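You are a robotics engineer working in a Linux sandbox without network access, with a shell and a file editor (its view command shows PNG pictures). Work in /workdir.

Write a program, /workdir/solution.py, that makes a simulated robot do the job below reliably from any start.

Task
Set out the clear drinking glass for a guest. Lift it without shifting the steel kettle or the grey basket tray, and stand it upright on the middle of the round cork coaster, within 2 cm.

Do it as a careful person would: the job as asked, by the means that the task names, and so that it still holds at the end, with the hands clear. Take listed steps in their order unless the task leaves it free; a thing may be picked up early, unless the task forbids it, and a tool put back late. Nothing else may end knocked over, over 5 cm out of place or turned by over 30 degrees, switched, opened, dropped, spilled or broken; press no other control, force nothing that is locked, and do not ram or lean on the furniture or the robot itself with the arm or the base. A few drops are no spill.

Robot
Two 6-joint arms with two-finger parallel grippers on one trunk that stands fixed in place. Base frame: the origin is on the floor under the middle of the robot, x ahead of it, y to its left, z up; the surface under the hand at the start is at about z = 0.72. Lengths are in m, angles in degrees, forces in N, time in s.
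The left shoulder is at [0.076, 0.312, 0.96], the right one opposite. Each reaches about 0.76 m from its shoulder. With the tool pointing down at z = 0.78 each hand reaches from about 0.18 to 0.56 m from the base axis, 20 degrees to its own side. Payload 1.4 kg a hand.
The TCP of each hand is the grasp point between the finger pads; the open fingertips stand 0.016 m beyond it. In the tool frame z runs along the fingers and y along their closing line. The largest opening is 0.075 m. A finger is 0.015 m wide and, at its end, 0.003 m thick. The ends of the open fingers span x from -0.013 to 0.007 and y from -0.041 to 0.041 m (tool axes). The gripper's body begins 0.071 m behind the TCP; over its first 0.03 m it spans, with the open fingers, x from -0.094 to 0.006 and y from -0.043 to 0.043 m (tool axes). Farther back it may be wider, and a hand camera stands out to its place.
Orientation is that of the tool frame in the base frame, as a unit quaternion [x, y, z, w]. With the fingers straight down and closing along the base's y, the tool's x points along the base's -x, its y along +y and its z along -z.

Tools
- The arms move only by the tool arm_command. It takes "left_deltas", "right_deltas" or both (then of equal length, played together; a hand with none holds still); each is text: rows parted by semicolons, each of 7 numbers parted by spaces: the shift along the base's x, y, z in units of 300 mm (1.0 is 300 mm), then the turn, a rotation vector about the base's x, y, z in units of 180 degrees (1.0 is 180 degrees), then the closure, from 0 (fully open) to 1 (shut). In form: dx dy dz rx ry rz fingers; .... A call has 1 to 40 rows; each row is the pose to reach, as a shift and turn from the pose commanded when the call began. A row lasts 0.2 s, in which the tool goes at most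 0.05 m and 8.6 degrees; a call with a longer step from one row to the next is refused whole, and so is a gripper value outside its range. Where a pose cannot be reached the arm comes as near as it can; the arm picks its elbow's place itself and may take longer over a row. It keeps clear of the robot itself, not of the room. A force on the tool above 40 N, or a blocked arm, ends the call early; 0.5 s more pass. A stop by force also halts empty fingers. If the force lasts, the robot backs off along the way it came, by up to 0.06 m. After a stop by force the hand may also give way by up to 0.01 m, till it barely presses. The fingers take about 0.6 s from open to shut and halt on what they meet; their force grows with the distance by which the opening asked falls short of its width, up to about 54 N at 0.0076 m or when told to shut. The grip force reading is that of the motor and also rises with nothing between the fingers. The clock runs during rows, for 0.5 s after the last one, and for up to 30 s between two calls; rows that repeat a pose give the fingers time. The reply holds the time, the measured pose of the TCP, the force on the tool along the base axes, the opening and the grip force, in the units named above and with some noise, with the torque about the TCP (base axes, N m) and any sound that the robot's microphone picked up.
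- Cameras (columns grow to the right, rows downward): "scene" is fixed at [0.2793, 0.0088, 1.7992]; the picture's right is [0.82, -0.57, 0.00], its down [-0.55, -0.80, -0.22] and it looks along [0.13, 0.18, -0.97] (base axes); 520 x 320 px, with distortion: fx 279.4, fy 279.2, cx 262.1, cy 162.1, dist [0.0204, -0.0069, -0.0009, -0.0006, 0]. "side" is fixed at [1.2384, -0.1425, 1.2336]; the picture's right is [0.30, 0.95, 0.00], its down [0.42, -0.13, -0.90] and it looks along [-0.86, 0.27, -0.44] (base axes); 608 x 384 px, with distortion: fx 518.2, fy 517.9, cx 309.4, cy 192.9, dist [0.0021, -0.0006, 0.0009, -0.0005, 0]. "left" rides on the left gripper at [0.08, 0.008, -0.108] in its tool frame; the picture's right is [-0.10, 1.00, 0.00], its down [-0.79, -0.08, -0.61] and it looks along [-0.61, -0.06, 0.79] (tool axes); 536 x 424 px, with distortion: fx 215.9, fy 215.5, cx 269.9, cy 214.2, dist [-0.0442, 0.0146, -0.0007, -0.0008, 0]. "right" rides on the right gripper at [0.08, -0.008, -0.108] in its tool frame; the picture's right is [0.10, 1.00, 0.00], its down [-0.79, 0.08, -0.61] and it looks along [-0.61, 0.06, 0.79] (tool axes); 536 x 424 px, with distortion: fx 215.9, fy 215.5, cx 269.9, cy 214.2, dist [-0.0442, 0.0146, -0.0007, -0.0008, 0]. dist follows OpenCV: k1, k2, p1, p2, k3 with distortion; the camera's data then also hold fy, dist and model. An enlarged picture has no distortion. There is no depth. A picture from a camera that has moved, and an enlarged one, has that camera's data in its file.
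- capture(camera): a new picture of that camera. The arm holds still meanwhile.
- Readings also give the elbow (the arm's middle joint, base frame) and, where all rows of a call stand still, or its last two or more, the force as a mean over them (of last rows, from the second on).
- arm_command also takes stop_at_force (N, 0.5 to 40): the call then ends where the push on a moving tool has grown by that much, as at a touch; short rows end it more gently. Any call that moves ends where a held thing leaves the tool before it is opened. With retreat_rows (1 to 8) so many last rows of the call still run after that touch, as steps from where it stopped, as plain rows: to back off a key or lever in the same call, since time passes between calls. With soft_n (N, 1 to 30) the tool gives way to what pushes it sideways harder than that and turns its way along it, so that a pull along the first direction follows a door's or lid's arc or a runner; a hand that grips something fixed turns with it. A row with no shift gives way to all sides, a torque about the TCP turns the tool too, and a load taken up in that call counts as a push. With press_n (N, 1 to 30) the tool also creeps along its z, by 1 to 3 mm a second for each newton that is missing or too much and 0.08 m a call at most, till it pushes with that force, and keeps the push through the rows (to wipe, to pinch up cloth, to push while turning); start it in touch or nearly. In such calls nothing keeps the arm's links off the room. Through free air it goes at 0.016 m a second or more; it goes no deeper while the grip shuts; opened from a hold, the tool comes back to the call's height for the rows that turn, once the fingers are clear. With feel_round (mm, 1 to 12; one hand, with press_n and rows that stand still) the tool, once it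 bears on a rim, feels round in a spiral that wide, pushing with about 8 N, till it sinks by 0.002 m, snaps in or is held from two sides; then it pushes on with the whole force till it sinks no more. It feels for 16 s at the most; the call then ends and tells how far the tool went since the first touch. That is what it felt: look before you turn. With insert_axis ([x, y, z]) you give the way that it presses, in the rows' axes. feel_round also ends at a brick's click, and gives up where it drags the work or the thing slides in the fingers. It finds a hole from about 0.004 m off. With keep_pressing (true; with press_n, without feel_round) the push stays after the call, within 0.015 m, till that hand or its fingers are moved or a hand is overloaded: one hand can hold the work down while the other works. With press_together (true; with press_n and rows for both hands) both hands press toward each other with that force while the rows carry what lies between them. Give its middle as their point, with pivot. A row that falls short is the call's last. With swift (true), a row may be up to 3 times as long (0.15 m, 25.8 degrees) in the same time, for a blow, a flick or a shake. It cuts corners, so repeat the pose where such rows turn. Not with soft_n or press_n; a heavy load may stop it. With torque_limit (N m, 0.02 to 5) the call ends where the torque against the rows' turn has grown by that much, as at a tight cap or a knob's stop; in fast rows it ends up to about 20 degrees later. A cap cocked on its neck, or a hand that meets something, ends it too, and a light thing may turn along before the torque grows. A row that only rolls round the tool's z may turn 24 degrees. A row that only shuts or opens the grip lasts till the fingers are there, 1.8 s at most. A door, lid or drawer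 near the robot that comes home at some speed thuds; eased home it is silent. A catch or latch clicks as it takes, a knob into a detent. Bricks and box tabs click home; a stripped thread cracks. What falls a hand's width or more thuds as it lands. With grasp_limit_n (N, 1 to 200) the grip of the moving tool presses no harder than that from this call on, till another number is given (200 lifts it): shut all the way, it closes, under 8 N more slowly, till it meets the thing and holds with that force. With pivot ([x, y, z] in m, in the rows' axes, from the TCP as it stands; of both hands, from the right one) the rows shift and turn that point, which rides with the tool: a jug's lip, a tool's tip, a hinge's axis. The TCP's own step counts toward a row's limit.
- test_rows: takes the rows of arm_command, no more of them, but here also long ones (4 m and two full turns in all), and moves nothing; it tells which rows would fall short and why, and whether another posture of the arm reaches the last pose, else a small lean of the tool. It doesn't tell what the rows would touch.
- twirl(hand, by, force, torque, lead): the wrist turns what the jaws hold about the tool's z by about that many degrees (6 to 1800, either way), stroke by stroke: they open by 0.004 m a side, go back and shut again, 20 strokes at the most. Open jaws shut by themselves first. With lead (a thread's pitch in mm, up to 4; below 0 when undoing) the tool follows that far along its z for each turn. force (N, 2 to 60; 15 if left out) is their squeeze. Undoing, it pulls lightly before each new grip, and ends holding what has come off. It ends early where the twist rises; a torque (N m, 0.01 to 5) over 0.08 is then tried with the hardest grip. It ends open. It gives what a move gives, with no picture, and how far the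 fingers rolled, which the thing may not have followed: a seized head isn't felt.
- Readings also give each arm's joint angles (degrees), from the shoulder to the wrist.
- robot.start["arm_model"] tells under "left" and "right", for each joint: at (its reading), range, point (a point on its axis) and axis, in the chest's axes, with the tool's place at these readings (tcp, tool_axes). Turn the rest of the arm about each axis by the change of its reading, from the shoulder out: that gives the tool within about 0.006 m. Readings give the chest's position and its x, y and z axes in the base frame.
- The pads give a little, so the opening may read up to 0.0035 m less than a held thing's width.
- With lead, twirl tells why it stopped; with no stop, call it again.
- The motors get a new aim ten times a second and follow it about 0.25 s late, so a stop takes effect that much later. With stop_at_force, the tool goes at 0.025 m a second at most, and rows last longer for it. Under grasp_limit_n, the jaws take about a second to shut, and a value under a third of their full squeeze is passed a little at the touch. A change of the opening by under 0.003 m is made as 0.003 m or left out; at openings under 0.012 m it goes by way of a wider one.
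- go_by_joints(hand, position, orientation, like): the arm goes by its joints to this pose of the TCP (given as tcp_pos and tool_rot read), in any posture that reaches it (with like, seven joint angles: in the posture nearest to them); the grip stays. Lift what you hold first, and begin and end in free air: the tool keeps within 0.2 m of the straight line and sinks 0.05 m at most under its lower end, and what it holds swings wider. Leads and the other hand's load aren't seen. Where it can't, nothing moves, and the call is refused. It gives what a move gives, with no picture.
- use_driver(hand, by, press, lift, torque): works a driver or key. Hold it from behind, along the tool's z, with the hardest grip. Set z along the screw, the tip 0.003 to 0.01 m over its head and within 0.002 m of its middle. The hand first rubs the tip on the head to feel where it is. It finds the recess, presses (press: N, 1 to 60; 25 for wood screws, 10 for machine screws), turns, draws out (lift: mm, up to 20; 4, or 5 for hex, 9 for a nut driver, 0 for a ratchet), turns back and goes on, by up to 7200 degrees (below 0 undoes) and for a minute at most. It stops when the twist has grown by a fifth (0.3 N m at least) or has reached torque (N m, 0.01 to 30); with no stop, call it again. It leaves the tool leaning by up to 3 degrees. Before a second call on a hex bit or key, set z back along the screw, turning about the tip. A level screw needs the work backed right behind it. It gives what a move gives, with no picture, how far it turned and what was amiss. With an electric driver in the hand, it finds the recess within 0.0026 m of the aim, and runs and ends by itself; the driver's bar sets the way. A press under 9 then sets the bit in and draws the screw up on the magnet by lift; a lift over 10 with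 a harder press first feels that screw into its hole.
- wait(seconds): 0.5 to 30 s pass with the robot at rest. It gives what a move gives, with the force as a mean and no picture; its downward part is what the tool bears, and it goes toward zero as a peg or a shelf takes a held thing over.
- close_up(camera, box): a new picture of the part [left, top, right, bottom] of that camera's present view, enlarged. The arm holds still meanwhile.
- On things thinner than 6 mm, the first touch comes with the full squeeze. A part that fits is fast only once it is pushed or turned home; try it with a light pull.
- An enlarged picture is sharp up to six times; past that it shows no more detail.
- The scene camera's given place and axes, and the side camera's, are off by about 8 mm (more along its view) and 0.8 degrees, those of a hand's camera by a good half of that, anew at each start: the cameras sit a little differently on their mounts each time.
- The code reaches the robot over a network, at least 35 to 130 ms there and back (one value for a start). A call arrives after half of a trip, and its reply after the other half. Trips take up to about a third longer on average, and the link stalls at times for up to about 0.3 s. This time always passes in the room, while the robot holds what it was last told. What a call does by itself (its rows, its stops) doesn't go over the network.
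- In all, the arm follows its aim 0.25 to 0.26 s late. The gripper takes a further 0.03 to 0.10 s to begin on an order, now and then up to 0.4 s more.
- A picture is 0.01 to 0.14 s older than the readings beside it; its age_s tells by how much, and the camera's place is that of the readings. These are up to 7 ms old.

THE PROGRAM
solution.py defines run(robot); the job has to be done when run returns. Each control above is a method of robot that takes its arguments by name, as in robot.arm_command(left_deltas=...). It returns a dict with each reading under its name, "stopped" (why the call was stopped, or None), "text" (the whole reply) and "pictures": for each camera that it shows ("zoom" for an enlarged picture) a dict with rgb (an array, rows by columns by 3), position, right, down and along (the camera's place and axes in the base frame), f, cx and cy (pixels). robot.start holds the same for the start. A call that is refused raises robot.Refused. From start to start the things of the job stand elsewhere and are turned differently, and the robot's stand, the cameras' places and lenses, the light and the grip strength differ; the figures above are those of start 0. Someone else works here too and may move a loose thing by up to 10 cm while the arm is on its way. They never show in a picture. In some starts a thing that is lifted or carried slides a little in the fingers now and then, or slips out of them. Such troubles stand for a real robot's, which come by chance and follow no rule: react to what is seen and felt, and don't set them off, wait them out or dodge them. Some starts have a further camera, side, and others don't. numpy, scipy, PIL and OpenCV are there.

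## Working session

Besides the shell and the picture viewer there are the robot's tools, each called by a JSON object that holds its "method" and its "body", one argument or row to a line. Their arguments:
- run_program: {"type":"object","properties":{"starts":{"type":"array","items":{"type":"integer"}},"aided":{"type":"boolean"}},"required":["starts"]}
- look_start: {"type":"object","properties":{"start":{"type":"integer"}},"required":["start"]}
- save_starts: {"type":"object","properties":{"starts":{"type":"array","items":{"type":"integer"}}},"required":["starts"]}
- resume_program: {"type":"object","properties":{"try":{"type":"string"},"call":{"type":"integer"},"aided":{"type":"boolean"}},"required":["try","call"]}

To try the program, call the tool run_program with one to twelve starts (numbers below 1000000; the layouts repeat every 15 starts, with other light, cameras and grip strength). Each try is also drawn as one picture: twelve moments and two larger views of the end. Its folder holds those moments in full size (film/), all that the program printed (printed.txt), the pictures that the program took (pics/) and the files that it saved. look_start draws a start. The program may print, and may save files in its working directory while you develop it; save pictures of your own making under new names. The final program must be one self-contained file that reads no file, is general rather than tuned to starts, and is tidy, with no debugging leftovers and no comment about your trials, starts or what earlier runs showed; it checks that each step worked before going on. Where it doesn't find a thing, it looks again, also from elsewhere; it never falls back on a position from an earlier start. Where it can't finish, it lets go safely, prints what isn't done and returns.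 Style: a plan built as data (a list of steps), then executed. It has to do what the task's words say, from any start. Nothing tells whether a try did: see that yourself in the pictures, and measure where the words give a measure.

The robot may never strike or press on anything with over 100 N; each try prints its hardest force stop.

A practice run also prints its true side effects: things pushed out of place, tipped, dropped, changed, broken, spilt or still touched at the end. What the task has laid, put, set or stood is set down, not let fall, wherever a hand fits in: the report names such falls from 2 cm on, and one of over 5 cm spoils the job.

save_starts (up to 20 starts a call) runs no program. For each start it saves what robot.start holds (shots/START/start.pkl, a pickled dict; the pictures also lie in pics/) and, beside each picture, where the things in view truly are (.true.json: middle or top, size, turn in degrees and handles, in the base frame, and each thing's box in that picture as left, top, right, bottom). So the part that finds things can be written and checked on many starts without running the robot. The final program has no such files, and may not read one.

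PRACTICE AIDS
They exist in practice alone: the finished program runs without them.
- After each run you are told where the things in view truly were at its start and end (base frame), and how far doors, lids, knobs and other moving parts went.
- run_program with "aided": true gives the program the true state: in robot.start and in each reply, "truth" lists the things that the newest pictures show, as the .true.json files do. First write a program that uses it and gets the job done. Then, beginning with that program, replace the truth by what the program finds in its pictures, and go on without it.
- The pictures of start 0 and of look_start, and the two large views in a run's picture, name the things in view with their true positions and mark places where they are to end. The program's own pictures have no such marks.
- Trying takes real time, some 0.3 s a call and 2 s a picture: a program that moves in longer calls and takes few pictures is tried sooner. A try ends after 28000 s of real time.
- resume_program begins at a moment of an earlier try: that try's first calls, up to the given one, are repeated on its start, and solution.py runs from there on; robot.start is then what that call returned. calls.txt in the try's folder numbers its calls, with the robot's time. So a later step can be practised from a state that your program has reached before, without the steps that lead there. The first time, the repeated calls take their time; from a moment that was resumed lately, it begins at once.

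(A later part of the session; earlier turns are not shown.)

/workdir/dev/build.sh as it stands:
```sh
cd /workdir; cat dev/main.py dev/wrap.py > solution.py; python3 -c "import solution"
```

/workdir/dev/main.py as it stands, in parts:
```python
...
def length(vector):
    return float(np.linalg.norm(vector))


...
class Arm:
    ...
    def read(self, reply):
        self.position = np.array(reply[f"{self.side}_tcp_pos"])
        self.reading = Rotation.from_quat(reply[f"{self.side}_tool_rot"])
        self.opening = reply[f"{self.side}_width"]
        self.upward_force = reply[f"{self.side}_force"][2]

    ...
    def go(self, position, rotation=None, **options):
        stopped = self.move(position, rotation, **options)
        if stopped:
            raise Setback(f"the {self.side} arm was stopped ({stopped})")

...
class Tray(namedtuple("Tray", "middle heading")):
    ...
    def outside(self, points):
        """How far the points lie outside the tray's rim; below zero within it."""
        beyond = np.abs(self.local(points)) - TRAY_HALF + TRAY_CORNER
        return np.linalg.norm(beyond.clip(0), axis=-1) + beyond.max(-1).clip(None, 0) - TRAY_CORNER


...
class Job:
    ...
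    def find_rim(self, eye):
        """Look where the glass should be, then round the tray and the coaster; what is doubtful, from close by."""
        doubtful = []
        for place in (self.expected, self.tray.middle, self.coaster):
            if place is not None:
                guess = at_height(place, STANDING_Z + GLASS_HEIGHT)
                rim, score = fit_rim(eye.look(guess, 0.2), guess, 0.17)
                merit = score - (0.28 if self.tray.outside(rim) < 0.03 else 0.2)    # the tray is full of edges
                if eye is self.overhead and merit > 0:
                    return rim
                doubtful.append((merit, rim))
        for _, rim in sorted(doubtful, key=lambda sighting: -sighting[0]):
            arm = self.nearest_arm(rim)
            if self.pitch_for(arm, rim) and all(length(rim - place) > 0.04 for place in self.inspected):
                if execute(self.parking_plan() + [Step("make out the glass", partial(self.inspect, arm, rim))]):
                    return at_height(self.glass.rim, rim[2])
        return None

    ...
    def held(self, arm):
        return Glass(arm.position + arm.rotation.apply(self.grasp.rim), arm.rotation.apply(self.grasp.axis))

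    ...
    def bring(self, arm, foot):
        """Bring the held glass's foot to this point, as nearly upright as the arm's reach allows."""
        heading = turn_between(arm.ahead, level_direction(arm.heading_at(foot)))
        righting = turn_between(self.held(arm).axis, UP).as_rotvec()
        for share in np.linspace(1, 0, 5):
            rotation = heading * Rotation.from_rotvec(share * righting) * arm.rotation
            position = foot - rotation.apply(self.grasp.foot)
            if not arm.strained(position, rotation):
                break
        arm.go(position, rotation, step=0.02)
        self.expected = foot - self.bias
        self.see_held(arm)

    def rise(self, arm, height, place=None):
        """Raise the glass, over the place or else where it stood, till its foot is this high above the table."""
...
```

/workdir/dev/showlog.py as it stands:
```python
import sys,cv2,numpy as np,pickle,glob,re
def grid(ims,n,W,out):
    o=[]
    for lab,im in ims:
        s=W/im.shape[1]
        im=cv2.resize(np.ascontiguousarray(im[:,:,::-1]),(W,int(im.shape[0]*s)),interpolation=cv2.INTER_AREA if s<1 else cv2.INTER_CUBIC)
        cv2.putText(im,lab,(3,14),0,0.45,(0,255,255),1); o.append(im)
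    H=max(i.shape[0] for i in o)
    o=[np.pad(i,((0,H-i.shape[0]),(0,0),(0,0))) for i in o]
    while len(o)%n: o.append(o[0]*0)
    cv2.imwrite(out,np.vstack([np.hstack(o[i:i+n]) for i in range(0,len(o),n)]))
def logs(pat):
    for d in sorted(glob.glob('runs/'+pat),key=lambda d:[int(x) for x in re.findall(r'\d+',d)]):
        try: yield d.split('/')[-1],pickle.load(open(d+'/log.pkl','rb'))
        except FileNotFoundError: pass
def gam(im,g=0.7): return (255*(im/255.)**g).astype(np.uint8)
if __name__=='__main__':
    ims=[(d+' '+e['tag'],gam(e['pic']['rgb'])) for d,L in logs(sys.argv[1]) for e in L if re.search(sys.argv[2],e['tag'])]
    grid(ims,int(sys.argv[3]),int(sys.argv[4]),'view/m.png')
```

{"method": "run_program", "body": {
  "starts": [222,223,224,225,226,227,228,229,230,231,232,233]
}}

```text
start 222: the program ran to its end; ended at 79 s after 56 calls; force stops 0; side effects: none; picture: runs/020_start222/film.png
truly, at the start (base frame, m): drinking glass middle [0.589, 0.122, 0.777], turned -35.0 degrees; coaster top [0.483, -0.08, 0.726], turned -150.0 degrees; steel kettle middle [0.743, 0.154, 0.814], turned -28.0 degrees; coaster middle [0.483, -0.08, 0.723], turned -150.0 degrees; left zip lip middle [0.569, 0.017, 0.726], turned -41.0 degrees; middle zip lip middle [0.614, -0.022, 0.726], turned -41.0 degrees
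truly, at the end (base frame, m): drinking glass middle [0.485, -0.083, 0.78], turned -58.0 degrees; coaster top [0.484, -0.081, 0.726], turned -150.0 degrees; steel kettle middle [0.743, 0.154, 0.814], turned -28.0 degrees
truly, parts that move: kettle lid turns from 0 (shut) to 82 (open) degrees: -0 at the start, -0 to -0 on the way, -0 at the end; kettle switch turns from 0 (shut) to 14 (open) degrees: 0 at the start, 0 to 0 on the way, 0 at the end
Done: the glass stands on the coaster, about 3 mm from its middle.

start 223: the program ran to its end; ended at 77 s after 57 calls; force stops 0; side effects: none; picture: runs/020_start223/film.png
truly, at the start (base frame, m): drinking glass middle [0.553, 0.157, 0.777], turned -35.0 degrees; coaster top [0.385, -0.13, 0.726], turned 0.0 degrees; steel kettle middle [0.708, 0.189, 0.814], turned -28.0 degrees; coaster middle [0.385, -0.13, 0.723], turned 0.0 degrees; left zip lip middle [0.533, 0.052, 0.726], turned -41.0 degrees; middle zip lip middle [0.578, 0.013, 0.726], turned -41.0 degrees; right zip lip middle [0.623, -0.026, 0.726], turned -41.0 degrees
truly, at the end (base frame, m): drinking glass middle [0.385, -0.132, 0.78], turned -74.0 degrees; coaster top [0.386, -0.132, 0.726], turned 1.0 degrees; steel kettle middle [0.708, 0.189, 0.814], turned -28.0 degrees
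truly, parts that move: kettle lid turns from 0 (shut) to 82 (open) degrees: -0 at the start, -0 to -0 on the way, -0 at the end; kettle switch turns from 0 (shut) to 14 (open) degrees: 0 at the start, 0 to 0 on the way, 0 at the end
Done: the glass stands on the coaster, about 3 mm from its middle.

start 224: the program ran to its end; ended at 142 s after 101 calls; force stops 0; side effects: none; picture: runs/020_start224/film.png
truly, at the start (base frame, m): drinking glass middle [0.589, 0.122, 0.777], turned -35.0 degrees; coaster top [0.557, -0.204, 0.726], turned -124.0 degrees; steel kettle middle [0.743, 0.154, 0.814], turned -28.0 degrees; coaster middle [0.557, -0.204, 0.723], turned -124.0 degrees; left zip lip middle [0.569, 0.017, 0.726], turned -41.0 degrees; middle zip lip middle [0.614, -0.022, 0.726], turned -41.0 degrees
truly, at the end (base frame, m): drinking glass middle [0.559, -0.204, 0.78], turned -78.0 degrees; coaster top [0.559, -0.204, 0.726], turned -124.0 degrees; steel kettle middle [0.743, 0.154, 0.814], turned -28.0 degrees
truly, parts that move: kettle lid turns from 0 (shut) to 82 (open) degrees: -0 at the start, -0 to -0 on the way, -0 at the end; kettle switch turns from 0 (shut) to 14 (open) degrees: 0 at the start, 0 to 0 on the way, 0 at the end
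Done: the glass stands on the coaster, about 3 mm from its middle.

start 225: the program ran to its end; ended at 75 s after 55 calls; force stops 0; side effects: none; picture: runs/020_start225/film.png
truly, at the start (base frame, m): drinking glass middle [0.589, 0.121, 0.777], turned -35.0 degrees; coaster top [0.455, -0.117, 0.726], turned -77.0 degrees; steel kettle middle [0.743, 0.154, 0.814], turned -28.0 degrees; coaster middle [0.455, -0.117, 0.723], turned -77.0 degrees; left zip lip middle [0.569, 0.017, 0.726], turned -41.0 degrees; middle zip lip middle [0.613, -0.022, 0.726], turned -41.0 degrees; clear zip bag middle [0.655, 0.025, 0.729]; paper napkin middle [0.653, 0.022, 0.725], its own corners [[0.584, 0.028, 0.724], [0.678, -0.043, 0.725], [0.722, 0.016, 0.725], [0.628, 0.087, 0.725]], 100% lying open; paper napkin middle [0.663, 0.025, 0.724], its own corners [[0.595, 0.041, 0.724], [0.678, -0.043, 0.724], [0.731, 0.01, 0.724], [0.647, 0.093, 0.724]], 100% lying open; kettle lid middle [0.726, 0.163, 0.899], turned to -0.0 degrees (shut 0.0, open 82.0); grey basket tray middle [0.684, 0.103, 0.754], turned -41.0 degrees
truly, at the end (base frame, m): drinking glass middle [0.456, -0.119, 0.78], turned -63.0 degrees; coaster top [0.455, -0.117, 0.726], turned -77.0 degrees; steel kettle middle [0.743, 0.154, 0.814], turned -28.0 degrees
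truly, parts that move: kettle lid turns from 0 (shut) to 82 (open) degrees: -0 at the start, -0 to -0 on the way, -0 at the end; kettle switch turns from 0 (shut) to 14 (open) degrees: 0 at the start, 0 to 0 on the way, 0 at the end
Done: the glass stands on the coaster, about 6 mm from its middle.

start 226: the program ran to its end; ended at 143 s after 99 calls; force stops 0; side effects: none; picture: runs/020_start226/film.png
truly, at the start (base frame, m): drinking glass middle [0.624, 0.086, 0.777], turned -35.0 degrees; coaster top [0.617, -0.234, 0.726], turned 101.0 degrees; steel kettle middle [0.779, 0.118, 0.814], turned -28.0 degrees; left zip lip middle [0.604, -0.019, 0.726], turned -41.0 degrees; middle zip lip middle [0.649, -0.058, 0.726], turned -41.0 degrees; kettle lid middle [0.762, 0.127, 0.899], turned to -0.0 degrees (shut 0.0, open 82.0); grey basket tray middle [0.719, 0.067, 0.754], turned -41.0 degrees; clear zip bag middle [0.69, -0.01, 0.729]; paper napkin middle [0.688, -0.014, 0.725], its own corners [[0.619, -0.008, 0.724], [0.713, -0.079, 0.725], [0.758, -0.02, 0.725], [0.664, 0.051, 0.725]], 100% lying open; paper napkin middle [0.698, -0.01, 0.724], its own corners [[0.63, 0.005, 0.724], [0.714, -0.078, 0.724], [0.766, -0.026, 0.724], [0.683, 0.058, 0.724]], 100% lying open; coaster middle [0.617, -0.234, 0.723], turned 101.0 degrees
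truly, at the end (base frame, m): drinking glass middle [0.617, -0.237, 0.78], turned -73.0 degrees; coaster top [0.619, -0.234, 0.726], turned 101.0 degrees; steel kettle middle [0.779, 0.118, 0.814], turned -28.0 degrees
truly, parts that move: kettle lid turns from 0 (shut) to 82 (open) degrees: -0 at the start, -0 to -0 on the way, -0 at the end; kettle switch turns from 0 (shut) to 14 (open) degrees: 0 at the start, 0 to 0 on the way, 0 at the end
Done: the glass stands on the coaster, about 4 mm from its middle.

start 227: the program ran to its end; ended at 129 s after 96 calls; force stops 0; side effects: none; picture: runs/020_start227/film.png
truly, at the start (base frame, m): drinking glass middle [0.589, 0.121, 0.777], turned -35.0 degrees; coaster top [0.486, -0.192, 0.726], turned 16.0 degrees; steel kettle middle [0.743, 0.154, 0.814], turned -28.0 degrees; coaster middle [0.486, -0.192, 0.723], turned 16.0 degrees; left zip lip middle [0.569, 0.017, 0.726], turned -41.0 degrees; middle zip lip middle [0.613, -0.022, 0.726], turned -41.0 degrees; clear zip bag middle [0.655, 0.025, 0.729]; paper napkin middle [0.653, 0.022, 0.725], its own corners [[0.584, 0.028, 0.724], [0.678, -0.043, 0.725], [0.722, 0.016, 0.725], [0.628, 0.087, 0.725]], 100% lying open; paper napkin middle [0.663, 0.025, 0.724], its own corners [[0.595, 0.041, 0.724], [0.678, -0.043, 0.724], [0.731, 0.01, 0.724], [0.647, 0.093, 0.724]], 100% lying open; grey basket tray middle [0.684, 0.103, 0.754], turned -41.0 degrees
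truly, at the end (base frame, m): drinking glass middle [0.486, -0.195, 0.78], turned -73.0 degrees; coaster top [0.488, -0.192, 0.726], turned 16.0 degrees; steel kettle middle [0.743, 0.154, 0.814], turned -28.0 degrees
truly, parts that move: kettle lid turns from 0 (shut) to 82 (open) degrees: -0 at the start, -0 to -0 on the way, -0 at the end; kettle switch turns from 0 (shut) to 14 (open) degrees: 0 at the start, 0 to 0 on the way, 0 at the end
Done: the glass stands on the coaster, about 3 mm from its middle.

start 228: the program ran to its end; ended at 72 s after 53 calls; force stops 0; side effects: none; picture: runs/020_start228/film.png
truly, at the start (base frame, m): drinking glass middle [0.589, 0.121, 0.777], turned -35.0 degrees; coaster top [0.432, -0.056, 0.726], turned 126.0 degrees; steel kettle middle [0.743, 0.154, 0.814], turned -28.0 degrees; coaster middle [0.432, -0.056, 0.723], turned 126.0 degrees; left zip lip middle [0.569, 0.017, 0.726], turned -41.0 degrees; middle zip lip middle [0.613, -0.022, 0.726], turned -41.0 degrees; right zip lip middle [0.658, -0.061, 0.726], turned -41.0 degrees
truly, at the end (base frame, m): drinking glass middle [0.432, -0.056, 0.78], turned -60.0 degrees; coaster top [0.432, -0.056, 0.726], turned 126.0 degrees; steel kettle middle [0.743, 0.154, 0.814], turned -28.0 degrees
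truly, parts that move: kettle lid turns from 0 (shut) to 82 (open) degrees: -0 at the start, -0 to -0 on the way, -0 at the end; kettle switch turns from 0 (shut) to 14 (open) degrees: 0 at the start, 0 to 0 on the way, 0 at the end
Done: the glass stands on the coaster, about 2 mm from its middle.

start 229: the program ran to its end; ended at 76 s after 55 calls; force stops 0; side effects: none; picture: runs/020_start229/film.png
truly, at the start (base frame, m): drinking glass middle [0.589, 0.121, 0.777], turned -35.0 degrees; coaster top [0.433, -0.109, 0.726], turned -74.0 degrees; steel kettle middle [0.743, 0.154, 0.814], turned -28.0 degrees; coaster middle [0.433, -0.109, 0.723], turned -74.0 degrees; middle zip lip middle [0.613, -0.022, 0.726], turned -41.0 degrees; right zip lip middle [0.658, -0.061, 0.726], turned -41.0 degrees; clear zip bag middle [0.655, 0.025, 0.729]; paper napkin middle [0.653, 0.022, 0.725], its own corners [[0.584, 0.028, 0.724], [0.678, -0.043, 0.725], [0.722, 0.016, 0.725], [0.628, 0.087, 0.725]], 100% lying open; paper napkin middle [0.663, 0.025, 0.724], its own corners [[0.595, 0.041, 0.724], [0.678, -0.043, 0.724], [0.731, 0.01, 0.724], [0.647, 0.093, 0.724]], 100% lying open
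truly, at the end (base frame, m): drinking glass middle [0.431, -0.11, 0.78], turned -64.0 degrees; coaster top [0.434, -0.11, 0.726], turned -73.0 degrees; steel kettle middle [0.743, 0.154, 0.814], turned -28.0 degrees
truly, parts that move: kettle lid turns from 0 (shut) to 82 (open) degrees: -0 at the start, -0 to -0 on the way, -0 at the end; kettle switch turns from 0 (shut) to 14 (open) degrees: 0 at the start, 0 to 0 on the way, 0 at the end
Done: the glass stands on the coaster, about 4 mm from its middle.

start 230: the program ran to its end; ended at 132 s after 97 calls; force stops 0; side effects: none; picture: runs/020_start230/film.png
truly, at the start (base frame, m): drinking glass middle [0.589, 0.121, 0.777], turned -35.0 degrees; coaster top [0.548, -0.275, 0.726], turned -131.0 degrees; steel kettle middle [0.743, 0.154, 0.814], turned -28.0 degrees; coaster middle [0.548, -0.275, 0.723], turned -131.0 degrees; left zip lip middle [0.569, 0.017, 0.726], turned -41.0 degrees; middle zip lip middle [0.613, -0.022, 0.726], turned -41.0 degrees; right zip lip middle [0.658, -0.061, 0.726], turned -41.0 degrees; clear zip bag middle [0.655, 0.025, 0.729]; paper napkin middle [0.653, 0.022, 0.725], its own corners [[0.584, 0.028, 0.724], [0.678, -0.043, 0.725], [0.722, 0.016, 0.725], [0.628, 0.087, 0.725]], 100% lying open; paper napkin middle [0.653, 0.026, 0.724], its own corners [[0.584, 0.034, 0.724], [0.675, -0.04, 0.724], [0.722, 0.018, 0.724], [0.63, 0.092, 0.724]], 100% lying open; paper napkin middle [0.663, 0.025, 0.724], its own corners [[0.595, 0.041, 0.724], [0.678, -0.043, 0.724], [0.731, 0.01, 0.724], [0.647, 0.093, 0.724]], 100% lying open
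truly, at the end (base frame, m): drinking glass middle [0.55, -0.277, 0.78], turned -94.0 degrees; coaster top [0.549, -0.275, 0.726], turned -131.0 degrees; steel kettle middle [0.743, 0.154, 0.814], turned -28.0 degrees
truly, parts that move: kettle lid turns from 0 (shut) to 82 (open) degrees: -0 at the start, -0 to -0 on the way, -0 at the end; kettle switch turns from 0 (shut) to 14 (open) degrees: 0 at the start, 0 to 0 on the way, 0 at the end
Done: the glass stands on the coaster, about 3 mm from its middle.

start 231: the program ran to its end; ended at 71 s after 54 calls; force stops 0; side effects: none; picture: runs/020_start231/film.png
truly, at the start (base frame, m): drinking glass middle [0.552, -0.33, 0.777], turned -80.0 degrees; coaster top [0.282, -0.387, 0.726], turned -1.0 degrees; steel kettle middle [0.684, -0.417, 0.814], turned -73.0 degrees; coaster middle [0.282, -0.387, 0.723], turned -1.0 degrees; left zip lip middle [0.464, -0.39, 0.726], turned -86.0 degrees; middle zip lip middle [0.468, -0.45, 0.726], turned -86.0 degrees; clear zip bag middle [0.531, -0.445, 0.729]; paper napkin middle [0.527, -0.446, 0.725], its own corners [[0.482, -0.393, 0.724], [0.499, -0.51, 0.725], [0.572, -0.5, 0.725], [0.556, -0.383, 0.725]], 100% lying open; paper napkin middle [0.53, -0.443, 0.724], its own corners [[0.487, -0.388, 0.724], [0.499, -0.506, 0.724], [0.573, -0.498, 0.724], [0.56, -0.381, 0.724]], 100% lying open; paper napkin middle [0.536, -0.451, 0.724], its own corners [[0.499, -0.392, 0.724], [0.499, -0.51, 0.724], [0.573, -0.51, 0.724], [0.573, -0.392, 0.724]], 100% lying open; grey basket tray middle [0.606, -0.411, 0.754], turned -86.0 degrees; kettle lid middle [0.679, -0.398, 0.899], turned to -0.0 degrees (shut 0.0, open 82.0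)
truly, at the end (base frame, m): drinking glass middle [0.28, -0.387, 0.78], turned -135.0 degrees; coaster top [0.283, -0.388, 0.726], turned -1.0 degrees; steel kettle middle [0.684, -0.417, 0.814], turned -73.0 degrees; coaster middle [0.283, -0.388, 0.723], turned -1.0 degrees; middle zip lip middle [0.468, -0.45, 0.726], turned -86.0 degrees; left zip lip middle [0.464, -0.39, 0.726], turned -86.0 degrees; clear zip bag middle [0.531, -0.445, 0.729]; paper napkin middle [0.527, -0.446, 0.725], its own corners [[0.482, -0.393, 0.724], [0.499, -0.51, 0.725], [0.572, -0.5, 0.725], [0.556, -0.383, 0.725]], 100% lying open; paper napkin middle [0.53, -0.443, 0.724], its own corners [[0.487, -0.388, 0.724], [0.499, -0.506, 0.724], [0.573, -0.498, 0.724], [0.56, -0.381, 0.724]], 100% lying open; paper napkin middle [0.536, -0.451, 0.724], its own corners [[0.499, -0.392, 0.724], [0.499, -0.51, 0.724], [0.573, -0.51, 0.724], [0.573, -0.392, 0.724]], 100% lying open
truly, parts that move: kettle lid turns from 0 (shut) to 82 (open) degrees: -0 at the start, -0 to -0 on the way, -0 at the end; kettle switch turns from 0 (shut) to 14 (open) degrees: 0 at the start, 0 to 0 on the way, 0 at the end
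Done: the glass stands on the coaster, about 3 mm from its middle.

start 232: the program ran to its end; ended at 142 s after 106 calls; force stops 0; side effects: none; picture: runs/020_start232/film.png
truly, at the start (base frame, m): drinking glass middle [0.624, 0.086, 0.777], turned -35.0 degrees; coaster top [0.581, -0.25, 0.726], turned 166.0 degrees; steel kettle middle [0.779, 0.118, 0.814], turned -28.0 degrees; coaster middle [0.581, -0.25, 0.723], turned 166.0 degrees; left zip lip middle [0.604, -0.019, 0.726], turned -41.0 degrees
truly, at the end (base frame, m): drinking glass middle [0.58, -0.251, 0.78], turned -78.0 degrees; coaster top [0.582, -0.25, 0.726], turned 166.0 degrees; steel kettle middle [0.779, 0.118, 0.814], turned -28.0 degrees
truly, parts that move: kettle lid turns from 0 (shut) to 82 (open) degrees: -0 at the start, -0 to -0 on the way, -0 at the end; kettle switch turns from 0 (shut) to 14 (open) degrees: 0 at the start, 0 to 0 on the way, 0 at the end
Done: the glass stands on the coaster, about 2 mm from its middle.

start 233: the program ran to its end; ended at 76 s after 53 calls; force stops 0; side effects: none; picture: runs/020_start233/film.png
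truly, at the start (base frame, m): drinking glass middle [0.553, 0.086, 0.777], turned -35.0 degrees; coaster top [0.342, -0.23, 0.726], turned -150.0 degrees; steel kettle middle [0.708, 0.118, 0.814], turned -28.0 degrees; coaster middle [0.342, -0.23, 0.723], turned -150.0 degrees; left zip lip middle [0.533, -0.019, 0.726], turned -41.0 degrees; middle zip lip middle [0.578, -0.058, 0.726], turned -41.0 degrees
truly, at the end (base frame, m): drinking glass middle [0.344, -0.235, 0.78], turned -75.0 degrees; coaster top [0.342, -0.231, 0.726], turned -150.0 degrees; steel kettle middle [0.708, 0.118, 0.814], turned -28.0 degrees; coaster middle [0.342, -0.231, 0.723], turned -150.0 degrees
truly, parts that move: kettle lid turns from 0 (shut) to 82 (open) degrees: -0 at the start, -0 to -0 on the way, -0 at the end; kettle switch turns from 0 (shut) to 14 (open) degrees: 0 at the start, 0 to 0 on the way, 0 at the end
Done: the glass stands on the coaster, about 4 mm from its middle.
```

```bash
cd /workdir; cat > dev/t23.py <<'E'
import sys; sys.path.insert(0,'dev')
from main import *
from showlog import logs
import collections
D=collections.defaultdict(list)
for g in sys.argv[1:]:
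  for d,L in logs(g):
    prev=None; cpu=0
    for e in L:
        k=e['kind']
        if k.startswith('fit_'):
            cpu+=e['cpu']
            w=e['where'].split('/'); sc=round(float(e['out'][-1]),2)
            if k=='fit_glass' and w[-1]=='see_held':
                if prev is None: prev=sc; continue
                sc=max(sc,prev); prev=None; w=['held']
            D[k,w[0] if k!='fit_coaster' else w[-1]].append((sc,d[1:3]+'_'+d[9:]))
    D['cpu',''].append((-round(cpu),d))
    F=[(length(e['out'][('left' if 'left_deltas' in e['kw'] else 'right')+'_force']),e['where']) for e in L if e['kind']=='arm_command']
    D['force',''].append((-round(max(F)[0]),d[9:],max(F)[1]))
    n=sum(e['kind']=='arm_command' and e['where']=='straddle' for e in L)/max(1,sum(e['kind']=='arm_command' and e['where']=='grip' for e in L))
    D['straddle moves',''].append((-round(n,1),d))
for k,v in D.items():
    s=np.array([x[0] for x in v]); print(k,len(v),'med',np.median(s),sorted(v)[:6])
E
python3 dev/t23.py '01[89]_*' '02*'
```

```text
('fit_tray', 'survey') 105 med 0.73 [(0.64, '18_203'), (0.64, '18_203'), (0.65, '18_204'), (0.66, '18_204'), (0.66, '18_204'), (0.66, '18_204')]
('fit_coaster', 'find_missing') 105 med 0.8 [(0.34, '18_206'), (0.35, '18_206'), (0.35, '18_206'), (0.35, '18_206'), (0.35, '18_206'), (0.35, '18_206')]
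('fit_rim', 'survey') 107 med 0.49 [(0.17, '19_218'), (0.18, '19_218'), (0.35, '20_224'), (0.36, '18_211'), (0.36, '19_212'), (0.36, '19_218')]
('fit_camera', 'approach') 190 med 0.57 [(0.44, '18_209'), (0.45, '18_204'), (0.45, '20_224'), (0.45, '20_229'), (0.45, '20_230'), (0.46, '18_208')]
('fit_glass', 'approach') 138 med 0.6 [(0.13, '19_212'), (0.15, '18_206'), (0.15, '19_217'), (0.2, '18_204'), (0.44, '19_217'), (0.47, '20_226')]
('fit_glass', 'straddle') 288 med 0.51 [(0.4, '18_201'), (0.41, '20_224'), (0.41, '20_231'), (0.42, '18_206'), (0.42, '18_206'), (0.42, '18_206')]
('fit_glass', 'held') 510 med 0.56 [(0.43, '18_203'), (0.43, '18_206'), (0.43, '19_206'), (0.43, '20_232'), (0.44, '18_206'), (0.44, '19_220')]
('fit_glass', 'let_go') 63 med 0.53 [(0.37, '20_227'), (0.42, '19_212'), (0.44, '18_201'), (0.44, '20_232'), (0.46, '18_206'), (0.46, '18_206')]
('fit_coaster', 'see_coaster') 127 med 0.91 [(0.0, '18_206'), (0.0, '19_206'), (0.0, '19_219'), (0.0, '19_221'), (0.04, '18_206'), (0.05, '18_206')]
('fit_rim', 'measure') 36 med 0.47 [(0.37, '18_211'), (0.39, '18_209'), (0.41, '19_211'), (0.41, '19_212'), (0.41, '19_215'), (0.41, '19_217')]
('fit_coaster', 'measure') 36 med 0.92 [(0.51, '18_201'), (0.57, '18_202'), (0.57, '18_205'), (0.57, '18_207'), (0.58, '18_200'), (0.59, '18_210')]
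('cpu', '') 36 med -22.0 [(-165, '018_start206'), (-66, '019_start218'), (-58, '018_start211'), (-50, '019_start215'), (-47, '019_start217'), (-41, '019_start212')]
('force', '') 36 med -9.0 [(-18, '203', 'carry/travel/bring'), (-15, '211', 'lift'), (-12, '219', 'let_go'), (-11, '216', 'set_down'), (-11, '225', 'straddle'), (-11, '229', 'let_go')]
('straddle moves', '') 36 med -4.0 [(-6.5, '020_start232'), (-5.5, '018_start200'), (-5.0, '018_start208'), (-5.0, '019_start211'), (-5.0, '019_start216'), (-5.0, '020_start222')]
```

```bash
cd /workdir; cat > dev/edit6.py <<'E'
s=open('dev/main.py').read()
def rep(a,b):
    global s
    assert s.count(a)==1,(s.count(a),a)
    s=s.replace(a,b)
rep('''                merit = score - (0.28 if self.tray.outside(rim) < 0.03 else 0.2)    # the tray is full of edges
                if eye is self.overhead and merit > 0:
                    return rim
                doubtful.append((merit, rim))
''','''                if eye is self.overhead and score > 0.3:
                    return rim
                doubtful.append((score, rim))
''')
rep('''        arm.go(position, rotation, step=0.02)
        self.expected = foot - self.bias
''','''        try:
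            arm.go(position, rotation, step=0.02)
        finally:
            self.expected = self.held(arm).foot - self.bias
''')
open('dev/main.py','w').write(s)
E
python3 dev/edit6.py; sh dev/build.sh
```

```text
(no output)
```

{"method": "run_program", "body": {
  "starts": [234,235,236,237,238,239,240,241,242,243,244,245]
}}

```text
start 234: the program ran to its end; ended at 133 s after 96 calls; force stops 0; side effects: none; picture: runs/021_start234/film.png
truly, at the start (base frame, m): drinking glass middle [0.589, 0.121, 0.777], turned -35.0 degrees; coaster top [0.424, -0.231, 0.726], turned -127.0 degrees; steel kettle middle [0.743, 0.154, 0.814], turned -28.0 degrees; coaster middle [0.424, -0.231, 0.723], turned -127.0 degrees; left zip lip middle [0.569, 0.017, 0.726], turned -41.0 degrees
truly, at the end (base frame, m): drinking glass middle [0.424, -0.232, 0.78], turned -77.0 degrees; coaster top [0.427, -0.231, 0.726], turned -126.0 degrees; steel kettle middle [0.743, 0.154, 0.814], turned -28.0 degrees; coaster middle [0.427, -0.231, 0.723], turned -126.0 degrees
truly, parts that move: kettle lid turns from 0 (shut) to 82 (open) degrees: -0 at the start, -0 to -0 on the way, -0 at the end; kettle switch turns from 0 (shut) to 14 (open) degrees: 0 at the start, 0 to 0 on the way, 0 at the end
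Done: the glass stands on the coaster, about 3 mm from its middle.

start 235: the program ran to its end; ended at 71 s after 50 calls; force stops 0; side effects: none; picture: runs/021_start235/film.png
truly, at the start (base frame, m): drinking glass middle [0.518, 0.121, 0.777], turned -35.0 degrees; coaster top [0.421, -0.182, 0.726], turned -12.0 degrees; steel kettle middle [0.673, 0.154, 0.814], turned -28.0 degrees; coaster middle [0.421, -0.182, 0.723], turned -12.0 degrees; left zip lip middle [0.498, 0.017, 0.726], turned -41.0 degrees; kettle lid middle [0.656, 0.163, 0.899], turned to -0.0 degrees (shut 0.0, open 82.0); grey basket tray middle [0.613, 0.103, 0.754], turned -41.0 degrees; clear zip bag middle [0.584, 0.025, 0.729]; middle zip lip middle [0.543, -0.022, 0.726], turned -41.0 degrees; paper napkin middle [0.582, 0.022, 0.725], its own corners [[0.513, 0.028, 0.724], [0.607, -0.043, 0.725], [0.652, 0.016, 0.725], [0.557, 0.087, 0.725]], 100% lying open; paper napkin middle [0.592, 0.025, 0.724], its own corners [[0.524, 0.041, 0.724], [0.608, -0.043, 0.724], [0.66, 0.01, 0.724], [0.576, 0.093, 0.724]], 100% lying open; right zip lip middle [0.588, -0.061, 0.726], turned -41.0 degrees; kettle switch middle [0.741, 0.117, 0.905], turned to 0.0 degrees (shut 0.0, open 14.0)
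truly, at the end (base frame, m): drinking glass middle [0.414, -0.174, 0.78], turned -67.0 degrees; coaster top [0.421, -0.182, 0.726], turned -12.0 degrees; steel kettle middle [0.673, 0.154, 0.814], turned -28.0 degrees
truly, parts that move: kettle lid turns from 0 (shut) to 82 (open) degrees: -0 at the start, -0 to -0 on the way, -0 at the end; kettle switch turns from 0 (shut) to 14 (open) degrees: 0 at the start, 0 to 0 on the way, 0 at the end
Done: the glass stands on the coaster, about 11 mm from its middle.

start 236: the program ran to its end; ended at 74 s after 54 calls; force stops 0; side effects: none; picture: runs/021_start236/film.png
truly, at the start (base frame, m): drinking glass middle [0.589, 0.121, 0.777], turned -35.0 degrees; coaster top [0.449, -0.17, 0.726], turned 117.0 degrees; steel kettle middle [0.743, 0.154, 0.814], turned -28.0 degrees; coaster middle [0.449, -0.17, 0.723], turned 117.0 degrees; middle zip lip middle [0.613, -0.022, 0.726], turned -41.0 degrees; clear zip bag middle [0.655, 0.025, 0.729]; paper napkin middle [0.653, 0.022, 0.725], its own corners [[0.584, 0.028, 0.724], [0.678, -0.043, 0.725], [0.722, 0.016, 0.725], [0.628, 0.087, 0.725]], 100% lying open; paper napkin middle [0.663, 0.025, 0.724], its own corners [[0.595, 0.041, 0.724], [0.678, -0.043, 0.724], [0.731, 0.01, 0.724], [0.647, 0.093, 0.724]], 100% lying open
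truly, at the end (base frame, m): drinking glass middle [0.452, -0.174, 0.78], turned -71.0 degrees; coaster top [0.449, -0.171, 0.726], turned 117.0 degrees; steel kettle middle [0.743, 0.154, 0.814], turned -28.0 degrees
truly, parts that move: kettle lid turns from 0 (shut) to 82 (open) degrees: -0 at the start, -0 to -0 on the way, -0 at the end; kettle switch turns from 0 (shut) to 14 (open) degrees: 0 at the start, 0 to 0 on the way, 0 at the end
Done: the glass stands on the coaster, about 6 mm from its middle.

start 237: the program ran to its end; ended at 75 s after 55 calls; force stops 0; side effects: none; picture: runs/021_start237/film.png
truly, at the start (base frame, m): drinking glass middle [0.589, 0.121, 0.777], turned -35.0 degrees; coaster top [0.483, -0.08, 0.726], turned -150.0 degrees; steel kettle middle [0.743, 0.154, 0.814], turned -28.0 degrees; coaster middle [0.483, -0.08, 0.723], turned -150.0 degrees; left zip lip middle [0.569, 0.017, 0.726], turned -41.0 degrees; kettle lid middle [0.726, 0.163, 0.899], turned to -0.0 degrees (shut 0.0, open 82.0); middle zip lip middle [0.613, -0.022, 0.726], turned -41.0 degrees; grey basket tray middle [0.684, 0.103, 0.754], turned -41.0 degrees; clear zip bag middle [0.655, 0.025, 0.729]; right zip lip middle [0.658, -0.061, 0.726], turned -41.0 degrees; paper napkin middle [0.653, 0.022, 0.725], its own corners [[0.584, 0.028, 0.724], [0.678, -0.043, 0.725], [0.722, 0.016, 0.725], [0.628, 0.087, 0.725]], 100% lying open; paper napkin middle [0.663, 0.025, 0.724], its own corners [[0.595, 0.041, 0.724], [0.678, -0.043, 0.724], [0.731, 0.01, 0.724], [0.647, 0.093, 0.724]], 100% lying open
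truly, at the end (base frame, m): drinking glass middle [0.485, -0.083, 0.78], turned -65.0 degrees; coaster top [0.484, -0.081, 0.726], turned -150.0 degrees; steel kettle middle [0.743, 0.154, 0.814], turned -28.0 degrees
truly, parts that move: kettle lid turns from 0 (shut) to 82 (open) degrees: -0 at the start, -0 to -0 on the way, -0 at the end; kettle switch turns from 0 (shut) to 14 (open) degrees: 0 at the start, 0 to 0 on the way, 0 at the end
Done: the glass stands on the coaster, about 3 mm from its middle.

start 238: the program ran to its end; ended at 124 s after 91 calls; force stops 0; side effects: none; picture: runs/021_start238/film.png
truly, at the start (base frame, m): drinking glass middle [0.553, 0.157, 0.777], turned -35.0 degrees; coaster top [0.385, -0.13, 0.726], turned 0.0 degrees; steel kettle middle [0.708, 0.189, 0.814], turned -28.0 degrees; coaster middle [0.385, -0.13, 0.723], turned 0.0 degrees; left zip lip middle [0.533, 0.052, 0.726], turned -41.0 degrees; middle zip lip middle [0.578, 0.013, 0.726], turned -41.0 degrees; right zip lip middle [0.623, -0.026, 0.726], turned -41.0 degrees; clear zip bag middle [0.619, 0.06, 0.729]; paper napkin middle [0.618, 0.057, 0.725], its own corners [[0.548, 0.063, 0.724], [0.643, -0.008, 0.725], [0.687, 0.051, 0.725], [0.593, 0.122, 0.725]], 100% lying open; paper napkin middle [0.627, 0.061, 0.724], its own corners [[0.559, 0.076, 0.724], [0.643, -0.007, 0.724], [0.695, 0.045, 0.724], [0.612, 0.128, 0.724]], 100% lying open
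truly, at the end (base frame, m): drinking glass middle [0.386, -0.133, 0.78], turned -76.0 degrees; coaster top [0.386, -0.132, 0.726], turned 1.0 degrees; steel kettle middle [0.708, 0.189, 0.814], turned -28.0 degrees
truly, parts that move: kettle lid turns from 0 (shut) to 82 (open) degrees: -0 at the start, -0 to -0 on the way, -0 at the end; kettle switch turns from 0 (shut) to 14 (open) degrees: 0 at the start, 0 to 0 on the way, 0 at the end
Could not lift the glass: the glass has slid down in the fingers.
Done: the glass stands on the coaster, about 2 mm from its middle.

start 239: the program ran to its end; ended at 137 s after 96 calls; force stops 0; side effects: none; picture: runs/021_start239/film.png
truly, at the start (base frame, m): drinking glass middle [0.589, 0.121, 0.777], turned -35.0 degrees; coaster top [0.556, -0.204, 0.726], turned -124.0 degrees; steel kettle middle [0.743, 0.154, 0.814], turned -28.0 degrees; coaster middle [0.556, -0.204, 0.723], turned -124.0 degrees; left zip lip middle [0.569, 0.017, 0.726], turned -41.0 degrees; middle zip lip middle [0.613, -0.022, 0.726], turned -41.0 degrees; right zip lip middle [0.658, -0.061, 0.726], turned -41.0 degrees; clear zip bag middle [0.655, 0.025, 0.729]; paper napkin middle [0.653, 0.022, 0.725], its own corners [[0.584, 0.028, 0.724], [0.678, -0.043, 0.725], [0.722, 0.016, 0.725], [0.628, 0.087, 0.725]], 100% lying open; paper napkin middle [0.653, 0.026, 0.724], its own corners [[0.584, 0.034, 0.724], [0.675, -0.04, 0.724], [0.722, 0.018, 0.724], [0.63, 0.092, 0.724]], 100% lying open; kettle lid middle [0.726, 0.163, 0.899], turned to -0.0 degrees (shut 0.0, open 82.0); paper napkin middle [0.663, 0.025, 0.724], its own corners [[0.595, 0.041, 0.724], [0.678, -0.043, 0.724], [0.731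, 0.01, 0.724], [0.647, 0.093, 0.724]], 100% lying open; grey basket tray middle [0.684, 0.103, 0.754], turned -41.0 degrees
truly, at the end (base frame, m): drinking glass middle [0.558, -0.206, 0.78], turned -76.0 degrees; coaster top [0.558, -0.204, 0.726], turned -124.0 degrees; steel kettle middle [0.743, 0.154, 0.814], turned -28.0 degrees
truly, parts that move: kettle lid turns from 0 (shut) to 82 (open) degrees: -0 at the start, -0 to -0 on the way, -0 at the end; kettle switch turns from 0 (shut) to 14 (open) degrees: 0 at the start, 0 to 0 on the way, 0 at the end
Done: the glass stands on the coaster, about 3 mm from its middle.

start 240: the program ran to its end; ended at 84 s after 57 calls; force stops 0; side effects: none; picture: runs/021_start240/film.png
truly, at the start (base frame, m): drinking glass middle [0.589, 0.122, 0.777], turned -35.0 degrees; coaster top [0.455, -0.116, 0.726], turned -77.0 degrees; steel kettle middle [0.743, 0.154, 0.814], turned -28.0 degrees; coaster middle [0.455, -0.116, 0.723], turned -77.0 degrees; left zip lip middle [0.569, 0.017, 0.726], turned -41.0 degrees; middle zip lip middle [0.614, -0.022, 0.726], turned -41.0 degrees; right zip lip middle [0.658, -0.061, 0.726], turned -41.0 degrees; clear zip bag middle [0.655, 0.025, 0.729]; paper napkin middle [0.653, 0.022, 0.725], its own corners [[0.584, 0.028, 0.724], [0.678, -0.043, 0.725], [0.722, 0.016, 0.725], [0.628, 0.087, 0.725]], 100% lying open
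truly, at the end (base frame, m): drinking glass middle [0.457, -0.12, 0.78], turned -63.0 degrees; coaster top [0.456, -0.117, 0.726], turned -77.0 degrees; steel kettle middle [0.743, 0.154, 0.814], turned -28.0 degrees
truly, parts that move: kettle lid turns from 0 (shut) to 82 (open) degrees: -0 at the start, -0 to -0 on the way, -0 at the end; kettle switch turns from 0 (shut) to 14 (open) degrees: 0 at the start, 0 to 0 on the way, 0 at the end
Done: the glass stands on the coaster, about 3 mm from its middle.

start 241: the program ran to its end; ended at 134 s after 96 calls; force stops 0; side effects: none; picture: runs/021_start241/film.png
truly, at the start (base frame, m): drinking glass middle [0.624, 0.086, 0.777], turned -35.0 degrees; coaster top [0.617, -0.234, 0.726], turned 101.0 degrees; steel kettle middle [0.779, 0.119, 0.814], turned -28.0 degrees; left zip lip middle [0.604, -0.018, 0.726], turned -41.0 degrees; coaster middle [0.617, -0.234, 0.723], turned 101.0 degrees; middle zip lip middle [0.649, -0.057, 0.726], turned -41.0 degrees
truly, at the end (base frame, m): drinking glass middle [0.615, -0.236, 0.78], turned -71.0 degrees; coaster top [0.619, -0.234, 0.726], turned 101.0 degrees; steel kettle middle [0.779, 0.119, 0.814], turned -28.0 degrees
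truly, parts that move: kettle lid turns from 0 (shut) to 82 (open) degrees: -0 at the start, -0 to -0 on the way, -0 at the end; kettle switch turns from 0 (shut) to 14 (open) degrees: 0 at the start, 0 to 0 on the way, 0 at the end
Done: the glass stands on the coaster, about 4 mm from its middle.

start 242: the program ran to its end; ended at 140 s after 99 calls; force stops 0; side effects: none; picture: runs/021_start242/film.png
truly, at the start (base frame, m): drinking glass middle [0.589, 0.121, 0.777], turned -35.0 degrees; coaster top [0.486, -0.192, 0.726], turned 16.0 degrees; steel kettle middle [0.743, 0.154, 0.814], turned -28.0 degrees; coaster middle [0.486, -0.192, 0.723], turned 16.0 degrees; left zip lip middle [0.569, 0.017, 0.726], turned -41.0 degrees; middle zip lip middle [0.613, -0.022, 0.726], turned -41.0 degrees; right zip lip middle [0.658, -0.061, 0.726], turned -41.0 degrees; clear zip bag middle [0.655, 0.025, 0.729]; paper napkin middle [0.653, 0.022, 0.725], its own corners [[0.584, 0.028, 0.724], [0.678, -0.043, 0.725], [0.722, 0.016, 0.725], [0.628, 0.087, 0.725]], 100% lying open; paper napkin middle [0.653, 0.026, 0.724], its own corners [[0.584, 0.034, 0.724], [0.675, -0.04, 0.724], [0.722, 0.018, 0.724], [0.63, 0.092, 0.724]], 100% lying open; paper napkin middle [0.663, 0.025, 0.724], its own corners [[0.595, 0.041, 0.724], [0.678, -0.043, 0.724], [0.731, 0.01, 0.724], [0.647, 0.093, 0.724]], 100% lying open
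truly, at the end (base frame, m): drinking glass middle [0.485, -0.193, 0.78], turned -72.0 degrees; coaster top [0.488, -0.192, 0.726], turned 16.0 degrees; steel kettle middle [0.743, 0.154, 0.814], turned -28.0 degrees
truly, parts that move: kettle lid turns from 0 (shut) to 82 (open) degrees: -0 at the start, -0 to -0 on the way, -0 at the end; kettle switch turns from 0 (shut) to 14 (open) degrees: 0 at the start, 0 to 0 on the way, 0 at the end
Done: the glass stands on the coaster, about 3 mm from its middle.

start 243: the program ran to its end; ended at 77 s after 55 calls; force stops 0; side effects: none; picture: runs/021_start243/film.png
truly, at the start (base frame, m): drinking glass middle [0.589, 0.121, 0.777], turned -35.0 degrees; coaster top [0.432, -0.056, 0.726], turned 126.0 degrees; steel kettle middle [0.743, 0.154, 0.814], turned -28.0 degrees; coaster middle [0.432, -0.056, 0.723], turned 126.0 degrees; left zip lip middle [0.569, 0.017, 0.726], turned -41.0 degrees; middle zip lip middle [0.613, -0.022, 0.726], turned -41.0 degrees; right zip lip middle [0.658, -0.061, 0.726], turned -41.0 degrees; clear zip bag middle [0.655, 0.025, 0.729]; paper napkin middle [0.653, 0.022, 0.725], its own corners [[0.584, 0.028, 0.724], [0.678, -0.043, 0.725], [0.722, 0.016, 0.725], [0.628, 0.087, 0.725]], 100% lying open; paper napkin middle [0.663, 0.025, 0.724], its own corners [[0.595, 0.041, 0.724], [0.678, -0.043, 0.724], [0.731, 0.01, 0.724], [0.647, 0.093, 0.724]], 100% lying open
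truly, at the end (base frame, m): drinking glass middle [0.432, -0.057, 0.78], turned -60.0 degrees; coaster top [0.433, -0.057, 0.726], turned 126.0 degrees; steel kettle middle [0.743, 0.154, 0.814], turned -28.0 degrees
truly, parts that move: kettle lid turns from 0 (shut) to 82 (open) degrees: -0 at the start, -0 to -0 on the way, -0 at the end; kettle switch turns from 0 (shut) to 14 (open) degrees: 0 at the start, 0 to 0 on the way, 0 at the end
Done: the glass stands on the coaster, about 1 mm from its middle.

start 244: the program ran to its end; ended at 75 s after 55 calls; force stops 0; side effects: none; picture: runs/021_start244/film.png
truly, at the start (base frame, m): drinking glass middle [0.589, 0.121, 0.777], turned -35.0 degrees; coaster top [0.433, -0.109, 0.726], turned -74.0 degrees; steel kettle middle [0.743, 0.154, 0.814], turned -28.0 degrees; coaster middle [0.433, -0.109, 0.723], turned -74.0 degrees; left zip lip middle [0.569, 0.017, 0.726], turned -41.0 degrees; middle zip lip middle [0.613, -0.022, 0.726], turned -41.0 degrees; right zip lip middle [0.658, -0.061, 0.726], turned -41.0 degrees; clear zip bag middle [0.655, 0.025, 0.729]; paper napkin middle [0.653, 0.022, 0.725], its own corners [[0.584, 0.028, 0.724], [0.678, -0.043, 0.725], [0.722, 0.016, 0.725], [0.628, 0.087, 0.725]], 100% lying open; paper napkin middle [0.663, 0.025, 0.724], its own corners [[0.595, 0.041, 0.724], [0.678, -0.043, 0.724], [0.731, 0.01, 0.724], [0.647, 0.093, 0.724]], 100% lying open; grey basket tray middle [0.684, 0.103, 0.754], turned -41.0 degrees
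truly, at the end (base frame, m): drinking glass middle [0.432, -0.109, 0.78], turned -70.0 degrees; coaster top [0.434, -0.11, 0.726], turned -73.0 degrees; steel kettle middle [0.743, 0.154, 0.814], turned -28.0 degrees
truly, parts that move: kettle lid turns from 0 (shut) to 82 (open) degrees: -0 at the start, -0 to -0 on the way, -0 at the end; kettle switch turns from 0 (shut) to 14 (open) degrees: 0 at the start, 0 to 0 on the way, 0 at the end
Done: the glass stands on the coaster, about 3 mm from its middle.

start 245: the program ran to its end; ended at 130 s after 96 calls; force stops 0; side effects: none; picture: runs/021_start245/film.png
truly, at the start (base frame, m): drinking glass middle [0.589, 0.121, 0.777], turned -35.0 degrees; coaster top [0.548, -0.275, 0.726], turned -131.0 degrees; steel kettle middle [0.743, 0.154, 0.814], turned -28.0 degrees; coaster middle [0.548, -0.275, 0.723], turned -131.0 degrees; left zip lip middle [0.569, 0.017, 0.726], turned -41.0 degrees; middle zip lip middle [0.613, -0.022, 0.726], turned -41.0 degrees
truly, at the end (base frame, m): drinking glass middle [0.547, -0.277, 0.78], turned -77.0 degrees; coaster top [0.549, -0.275, 0.726], turned -131.0 degrees; steel kettle middle [0.743, 0.154, 0.814], turned -28.0 degrees
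truly, parts that move: kettle lid turns from 0 (shut) to 82 (open) degrees: -0 at the start, -0 to -0 on the way, -0 at the end; kettle switch turns from 0 (shut) to 14 (open) degrees: 0 at the start, 0 to 0 on the way, 0 at the end
Done: the glass stands on the coaster, about 3 mm from its middle.
```

```bash
cd /workdir; python3 dev/rep.py '021_start235' 'carry|line_up|set_down|let_go' | cut -c1-190; python3 dev/t23.py '021*' | cut -c1-200
```

```text
30 carry/travel/bring l d[-98.9, -304.2, -1.1] r[-0.0, 0.0, -31.0] -> [436.5, -189.1, 931.1] F[-1.6, 3.0, -1.5] w0.0676 g58.1 
   fit_glass 0.53 rim[434.7, -186.5, 960.2] rel[-3.5, -0.4, 29.3] lean[-1.5, -0.6] slack[2.0, 2.6, -1.5]
   fit_glass 0.58 rim[434.5, -187.3, 958.1] rel[-3.0, -1.1, 27.2] lean[2.5, -1.2] slack[2.0, 2.6, -1.5]
   fit_coaster 0.95 [423.9, -210.3, 719.9]
33 line_up/bring l d[-13.8, -20.3, -79.5] r[0.8, 1.3, -1.9] -> [423.3, -207.6, 856.1] F[0.2, 0.7, 0.2] w0.0676 g58.1 
   fit_glass 0.53 rim[422.3, -205.9, 885.3] rel[-2.3, -0.5, 29.4] lean[-0.4, -0.0] slack[2.0, 2.6, -1.5]
   fit_glass 0.55 rim[422.6, -206.2, 883.0] rel[-1.9, -0.3, 27.1] lean[3.4, -0.2] slack[2.0, 2.6, -1.5]
   fit_coaster 0.95 [417.7, -198.7, 735.4]
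36 line_up/bring l d[-6.9, 10.7, -25.1] r[0.3, 0.3, 0.3] -> [414.4, -197.8, 819.2] F[3.9, -4.9, -1.9] w0.0676 g57.9 
   fit_glass 0.53 rim[415.1, -197.2, 848.6] rel[-0.2, 0.3, 29.3] lean[0.9, -0.3] slack[2.0, 2.6, -1.5]
   fit_glass 0.58 rim[413.3, -196.5, 846.7] rel[-1.9, -0.8, 27.4] lean[4.8, -0.8] slack[2.0, 2.6, -1.5]
   fit_coaster 0.93 [418.5, -199.4, 735.3]
39 set_down l d[0.0, 0.0, -6.0] r[0.0, 0.0, 0.0] -> [415.0, -198.6, 818.7] F[2.4, -2.7, -0.3] w0.0676 g58.2 
40 set_down l d[-0.0, 0.0, -6.0] r[0.0, 0.0, 0.0] -> [415.9, -200.0, 818.4] F[1.3, -2.5, -0.2] w0.0676 g57.9 
   fit_glass 0.53 rim[416.1, -199.0, 847.7] rel[-0.9, 0.2, 29.3] lean[-0.1, -0.3] slack[2.0, 2.6, -1.5]
   fit_glass 0.57 rim[414.8, -198.8, 845.6] rel[-1.8, -0.8, 27.3] lean[3.9, -0.8] slack[2.0, 2.6, -1.5]
42 let_go l d[0.0, 0.0, 0.0] r[0.0, 0.0, 0.0] -> [417.0, -201.7, 819.6] F[0.4, -1.2, 0.5] w0.075 g0.1 
   fit_glass 0.56 rim[414.2, -192.9, 843.0] rel[-9.1, 2.2, 23.6] lean[2.3, 0.6] slack[2.0, 2.6, -1.5]
44 let_go l d[1.6, 1.1, 0.0] r[0.0, 0.0, 0.0] -> [417.9, -201.1, 819.8] F[-0.2, 1.0, 0.2] w0.075 g0.0 
45 let_go l d[-20.3, 28.5, 70.0] r[0.0, 0.0, 0.0] -> [400.6, -176.7, 886.6] F[5.1, -7.1, -2.5] w0.075 g0.1 
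46 let_go l d[-20.2, 28.6, 70.0] r[0.0, 0.0, 0.0] -> [380.3, -149.2, 958.3] F[6.0, -7.8, 0.3] w0.075 g0.1 
('fit_tray', 'survey') 30 med 0.75 [(0.65, '21_239'), (0.65, '21_239'), (0.65, '21_239'), (0.67, '21_235'), (0.67, '21_235'), (0.72, '21_236')]
('fit_coaster', 'find_missing') 30 med 0.82 [(0.51, '21_243'), (0.54, '21_244'), (0.6, '21_237'), (0.62, '21_235'), (0.63, '21_245'), (0.64, '21_241')]
('fit_rim', 'survey') 30 med 0.515 [(0.31, '21_241'), (0.37, '21_234'), (0.38, '21_238'), (0.38, '21_245'), (0.41, '21_236'), (0.42, '21_239')]
('fit_camera', 'approach') 53 med 0.56 [(0.38, '21_236'), (0.39, '21_236'), (0.43, '21_236'), (0.43, '21_238'), (0.45, '21_240'), (0.45, '21_240')]
('fit_glass', 'approach') 36 med 0.62 [(0.49, '21_234'), (0.49, '21_245'), (0.51, '21_236'), (0.52, '21_234'), (0.52, '21_245'), (0.53, '21_237')]
('fit_glass', 'straddle') 78 med 0.52 [(0.43, '21_242'), (0.45, '21_239'), (0.46, '21_234'), (0.46, '21_245'), (0.47, '21_234'), (0.47, '21_239')]
('fit_glass', 'held') 143 med 0.58 [(0.44, '21_242'), (0.45, '21_234'), (0.46, '21_234'), (0.46, '21_239'), (0.47, '21_240'), (0.47, '21_242')]
('fit_glass', 'let_go') 18 med 0.545 [(0.41, '21_242'), (0.47, '21_234'), (0.48, '21_239'), (0.49, '21_241'), (0.52, '21_245'), (0.53, '21_241')]
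('fit_coaster', 'see_coaster') 40 med 0.93 [(0.01, '21_236'), (0.77, '21_236'), (0.84, '21_240'), (0.88, '21_245'), (0.9, '21_239'), (0.9, '21_239')]
('fit_rim', 'measure') 12 med 0.47 [(0.39, '21_238'), (0.41, '21_236'), (0.43, '21_239'), (0.45, '21_241'), (0.45, '21_245'), (0.46, '21_240')]
('fit_coaster', 'measure') 12 med 0.93 [(0.91, '21_241'), (0.92, '21_236'), (0.92, '21_238'), (0.92, '21_244'), (0.93, '21_237'), (0.93, '21_243')]
('cpu', '') 12 med -22.5 [(-32, '021_start242'), (-31, '021_start234'), (-31, '021_start239'), (-31, '021_start241'), (-31, '021_start245'), (-27, '021_start238')]
('force', '') 12 med -9.0 [(-11, '242', 'let_go'), (-10, '235', 'let_go'), (-10, '237', 'let_go'), (-10, '238', 'let_go'), (-9, '234', 'set_down'), (-9, '241', 'let_go')]
('straddle moves', '') 12 med -4.0 [(-5.0, '021_start236'), (-5.0, '021_start238'), (-5.0, '021_start242'), (-4.5, '021_start234'), (-4.0, '021_start235'), (-4.0, '021_start237')]
```

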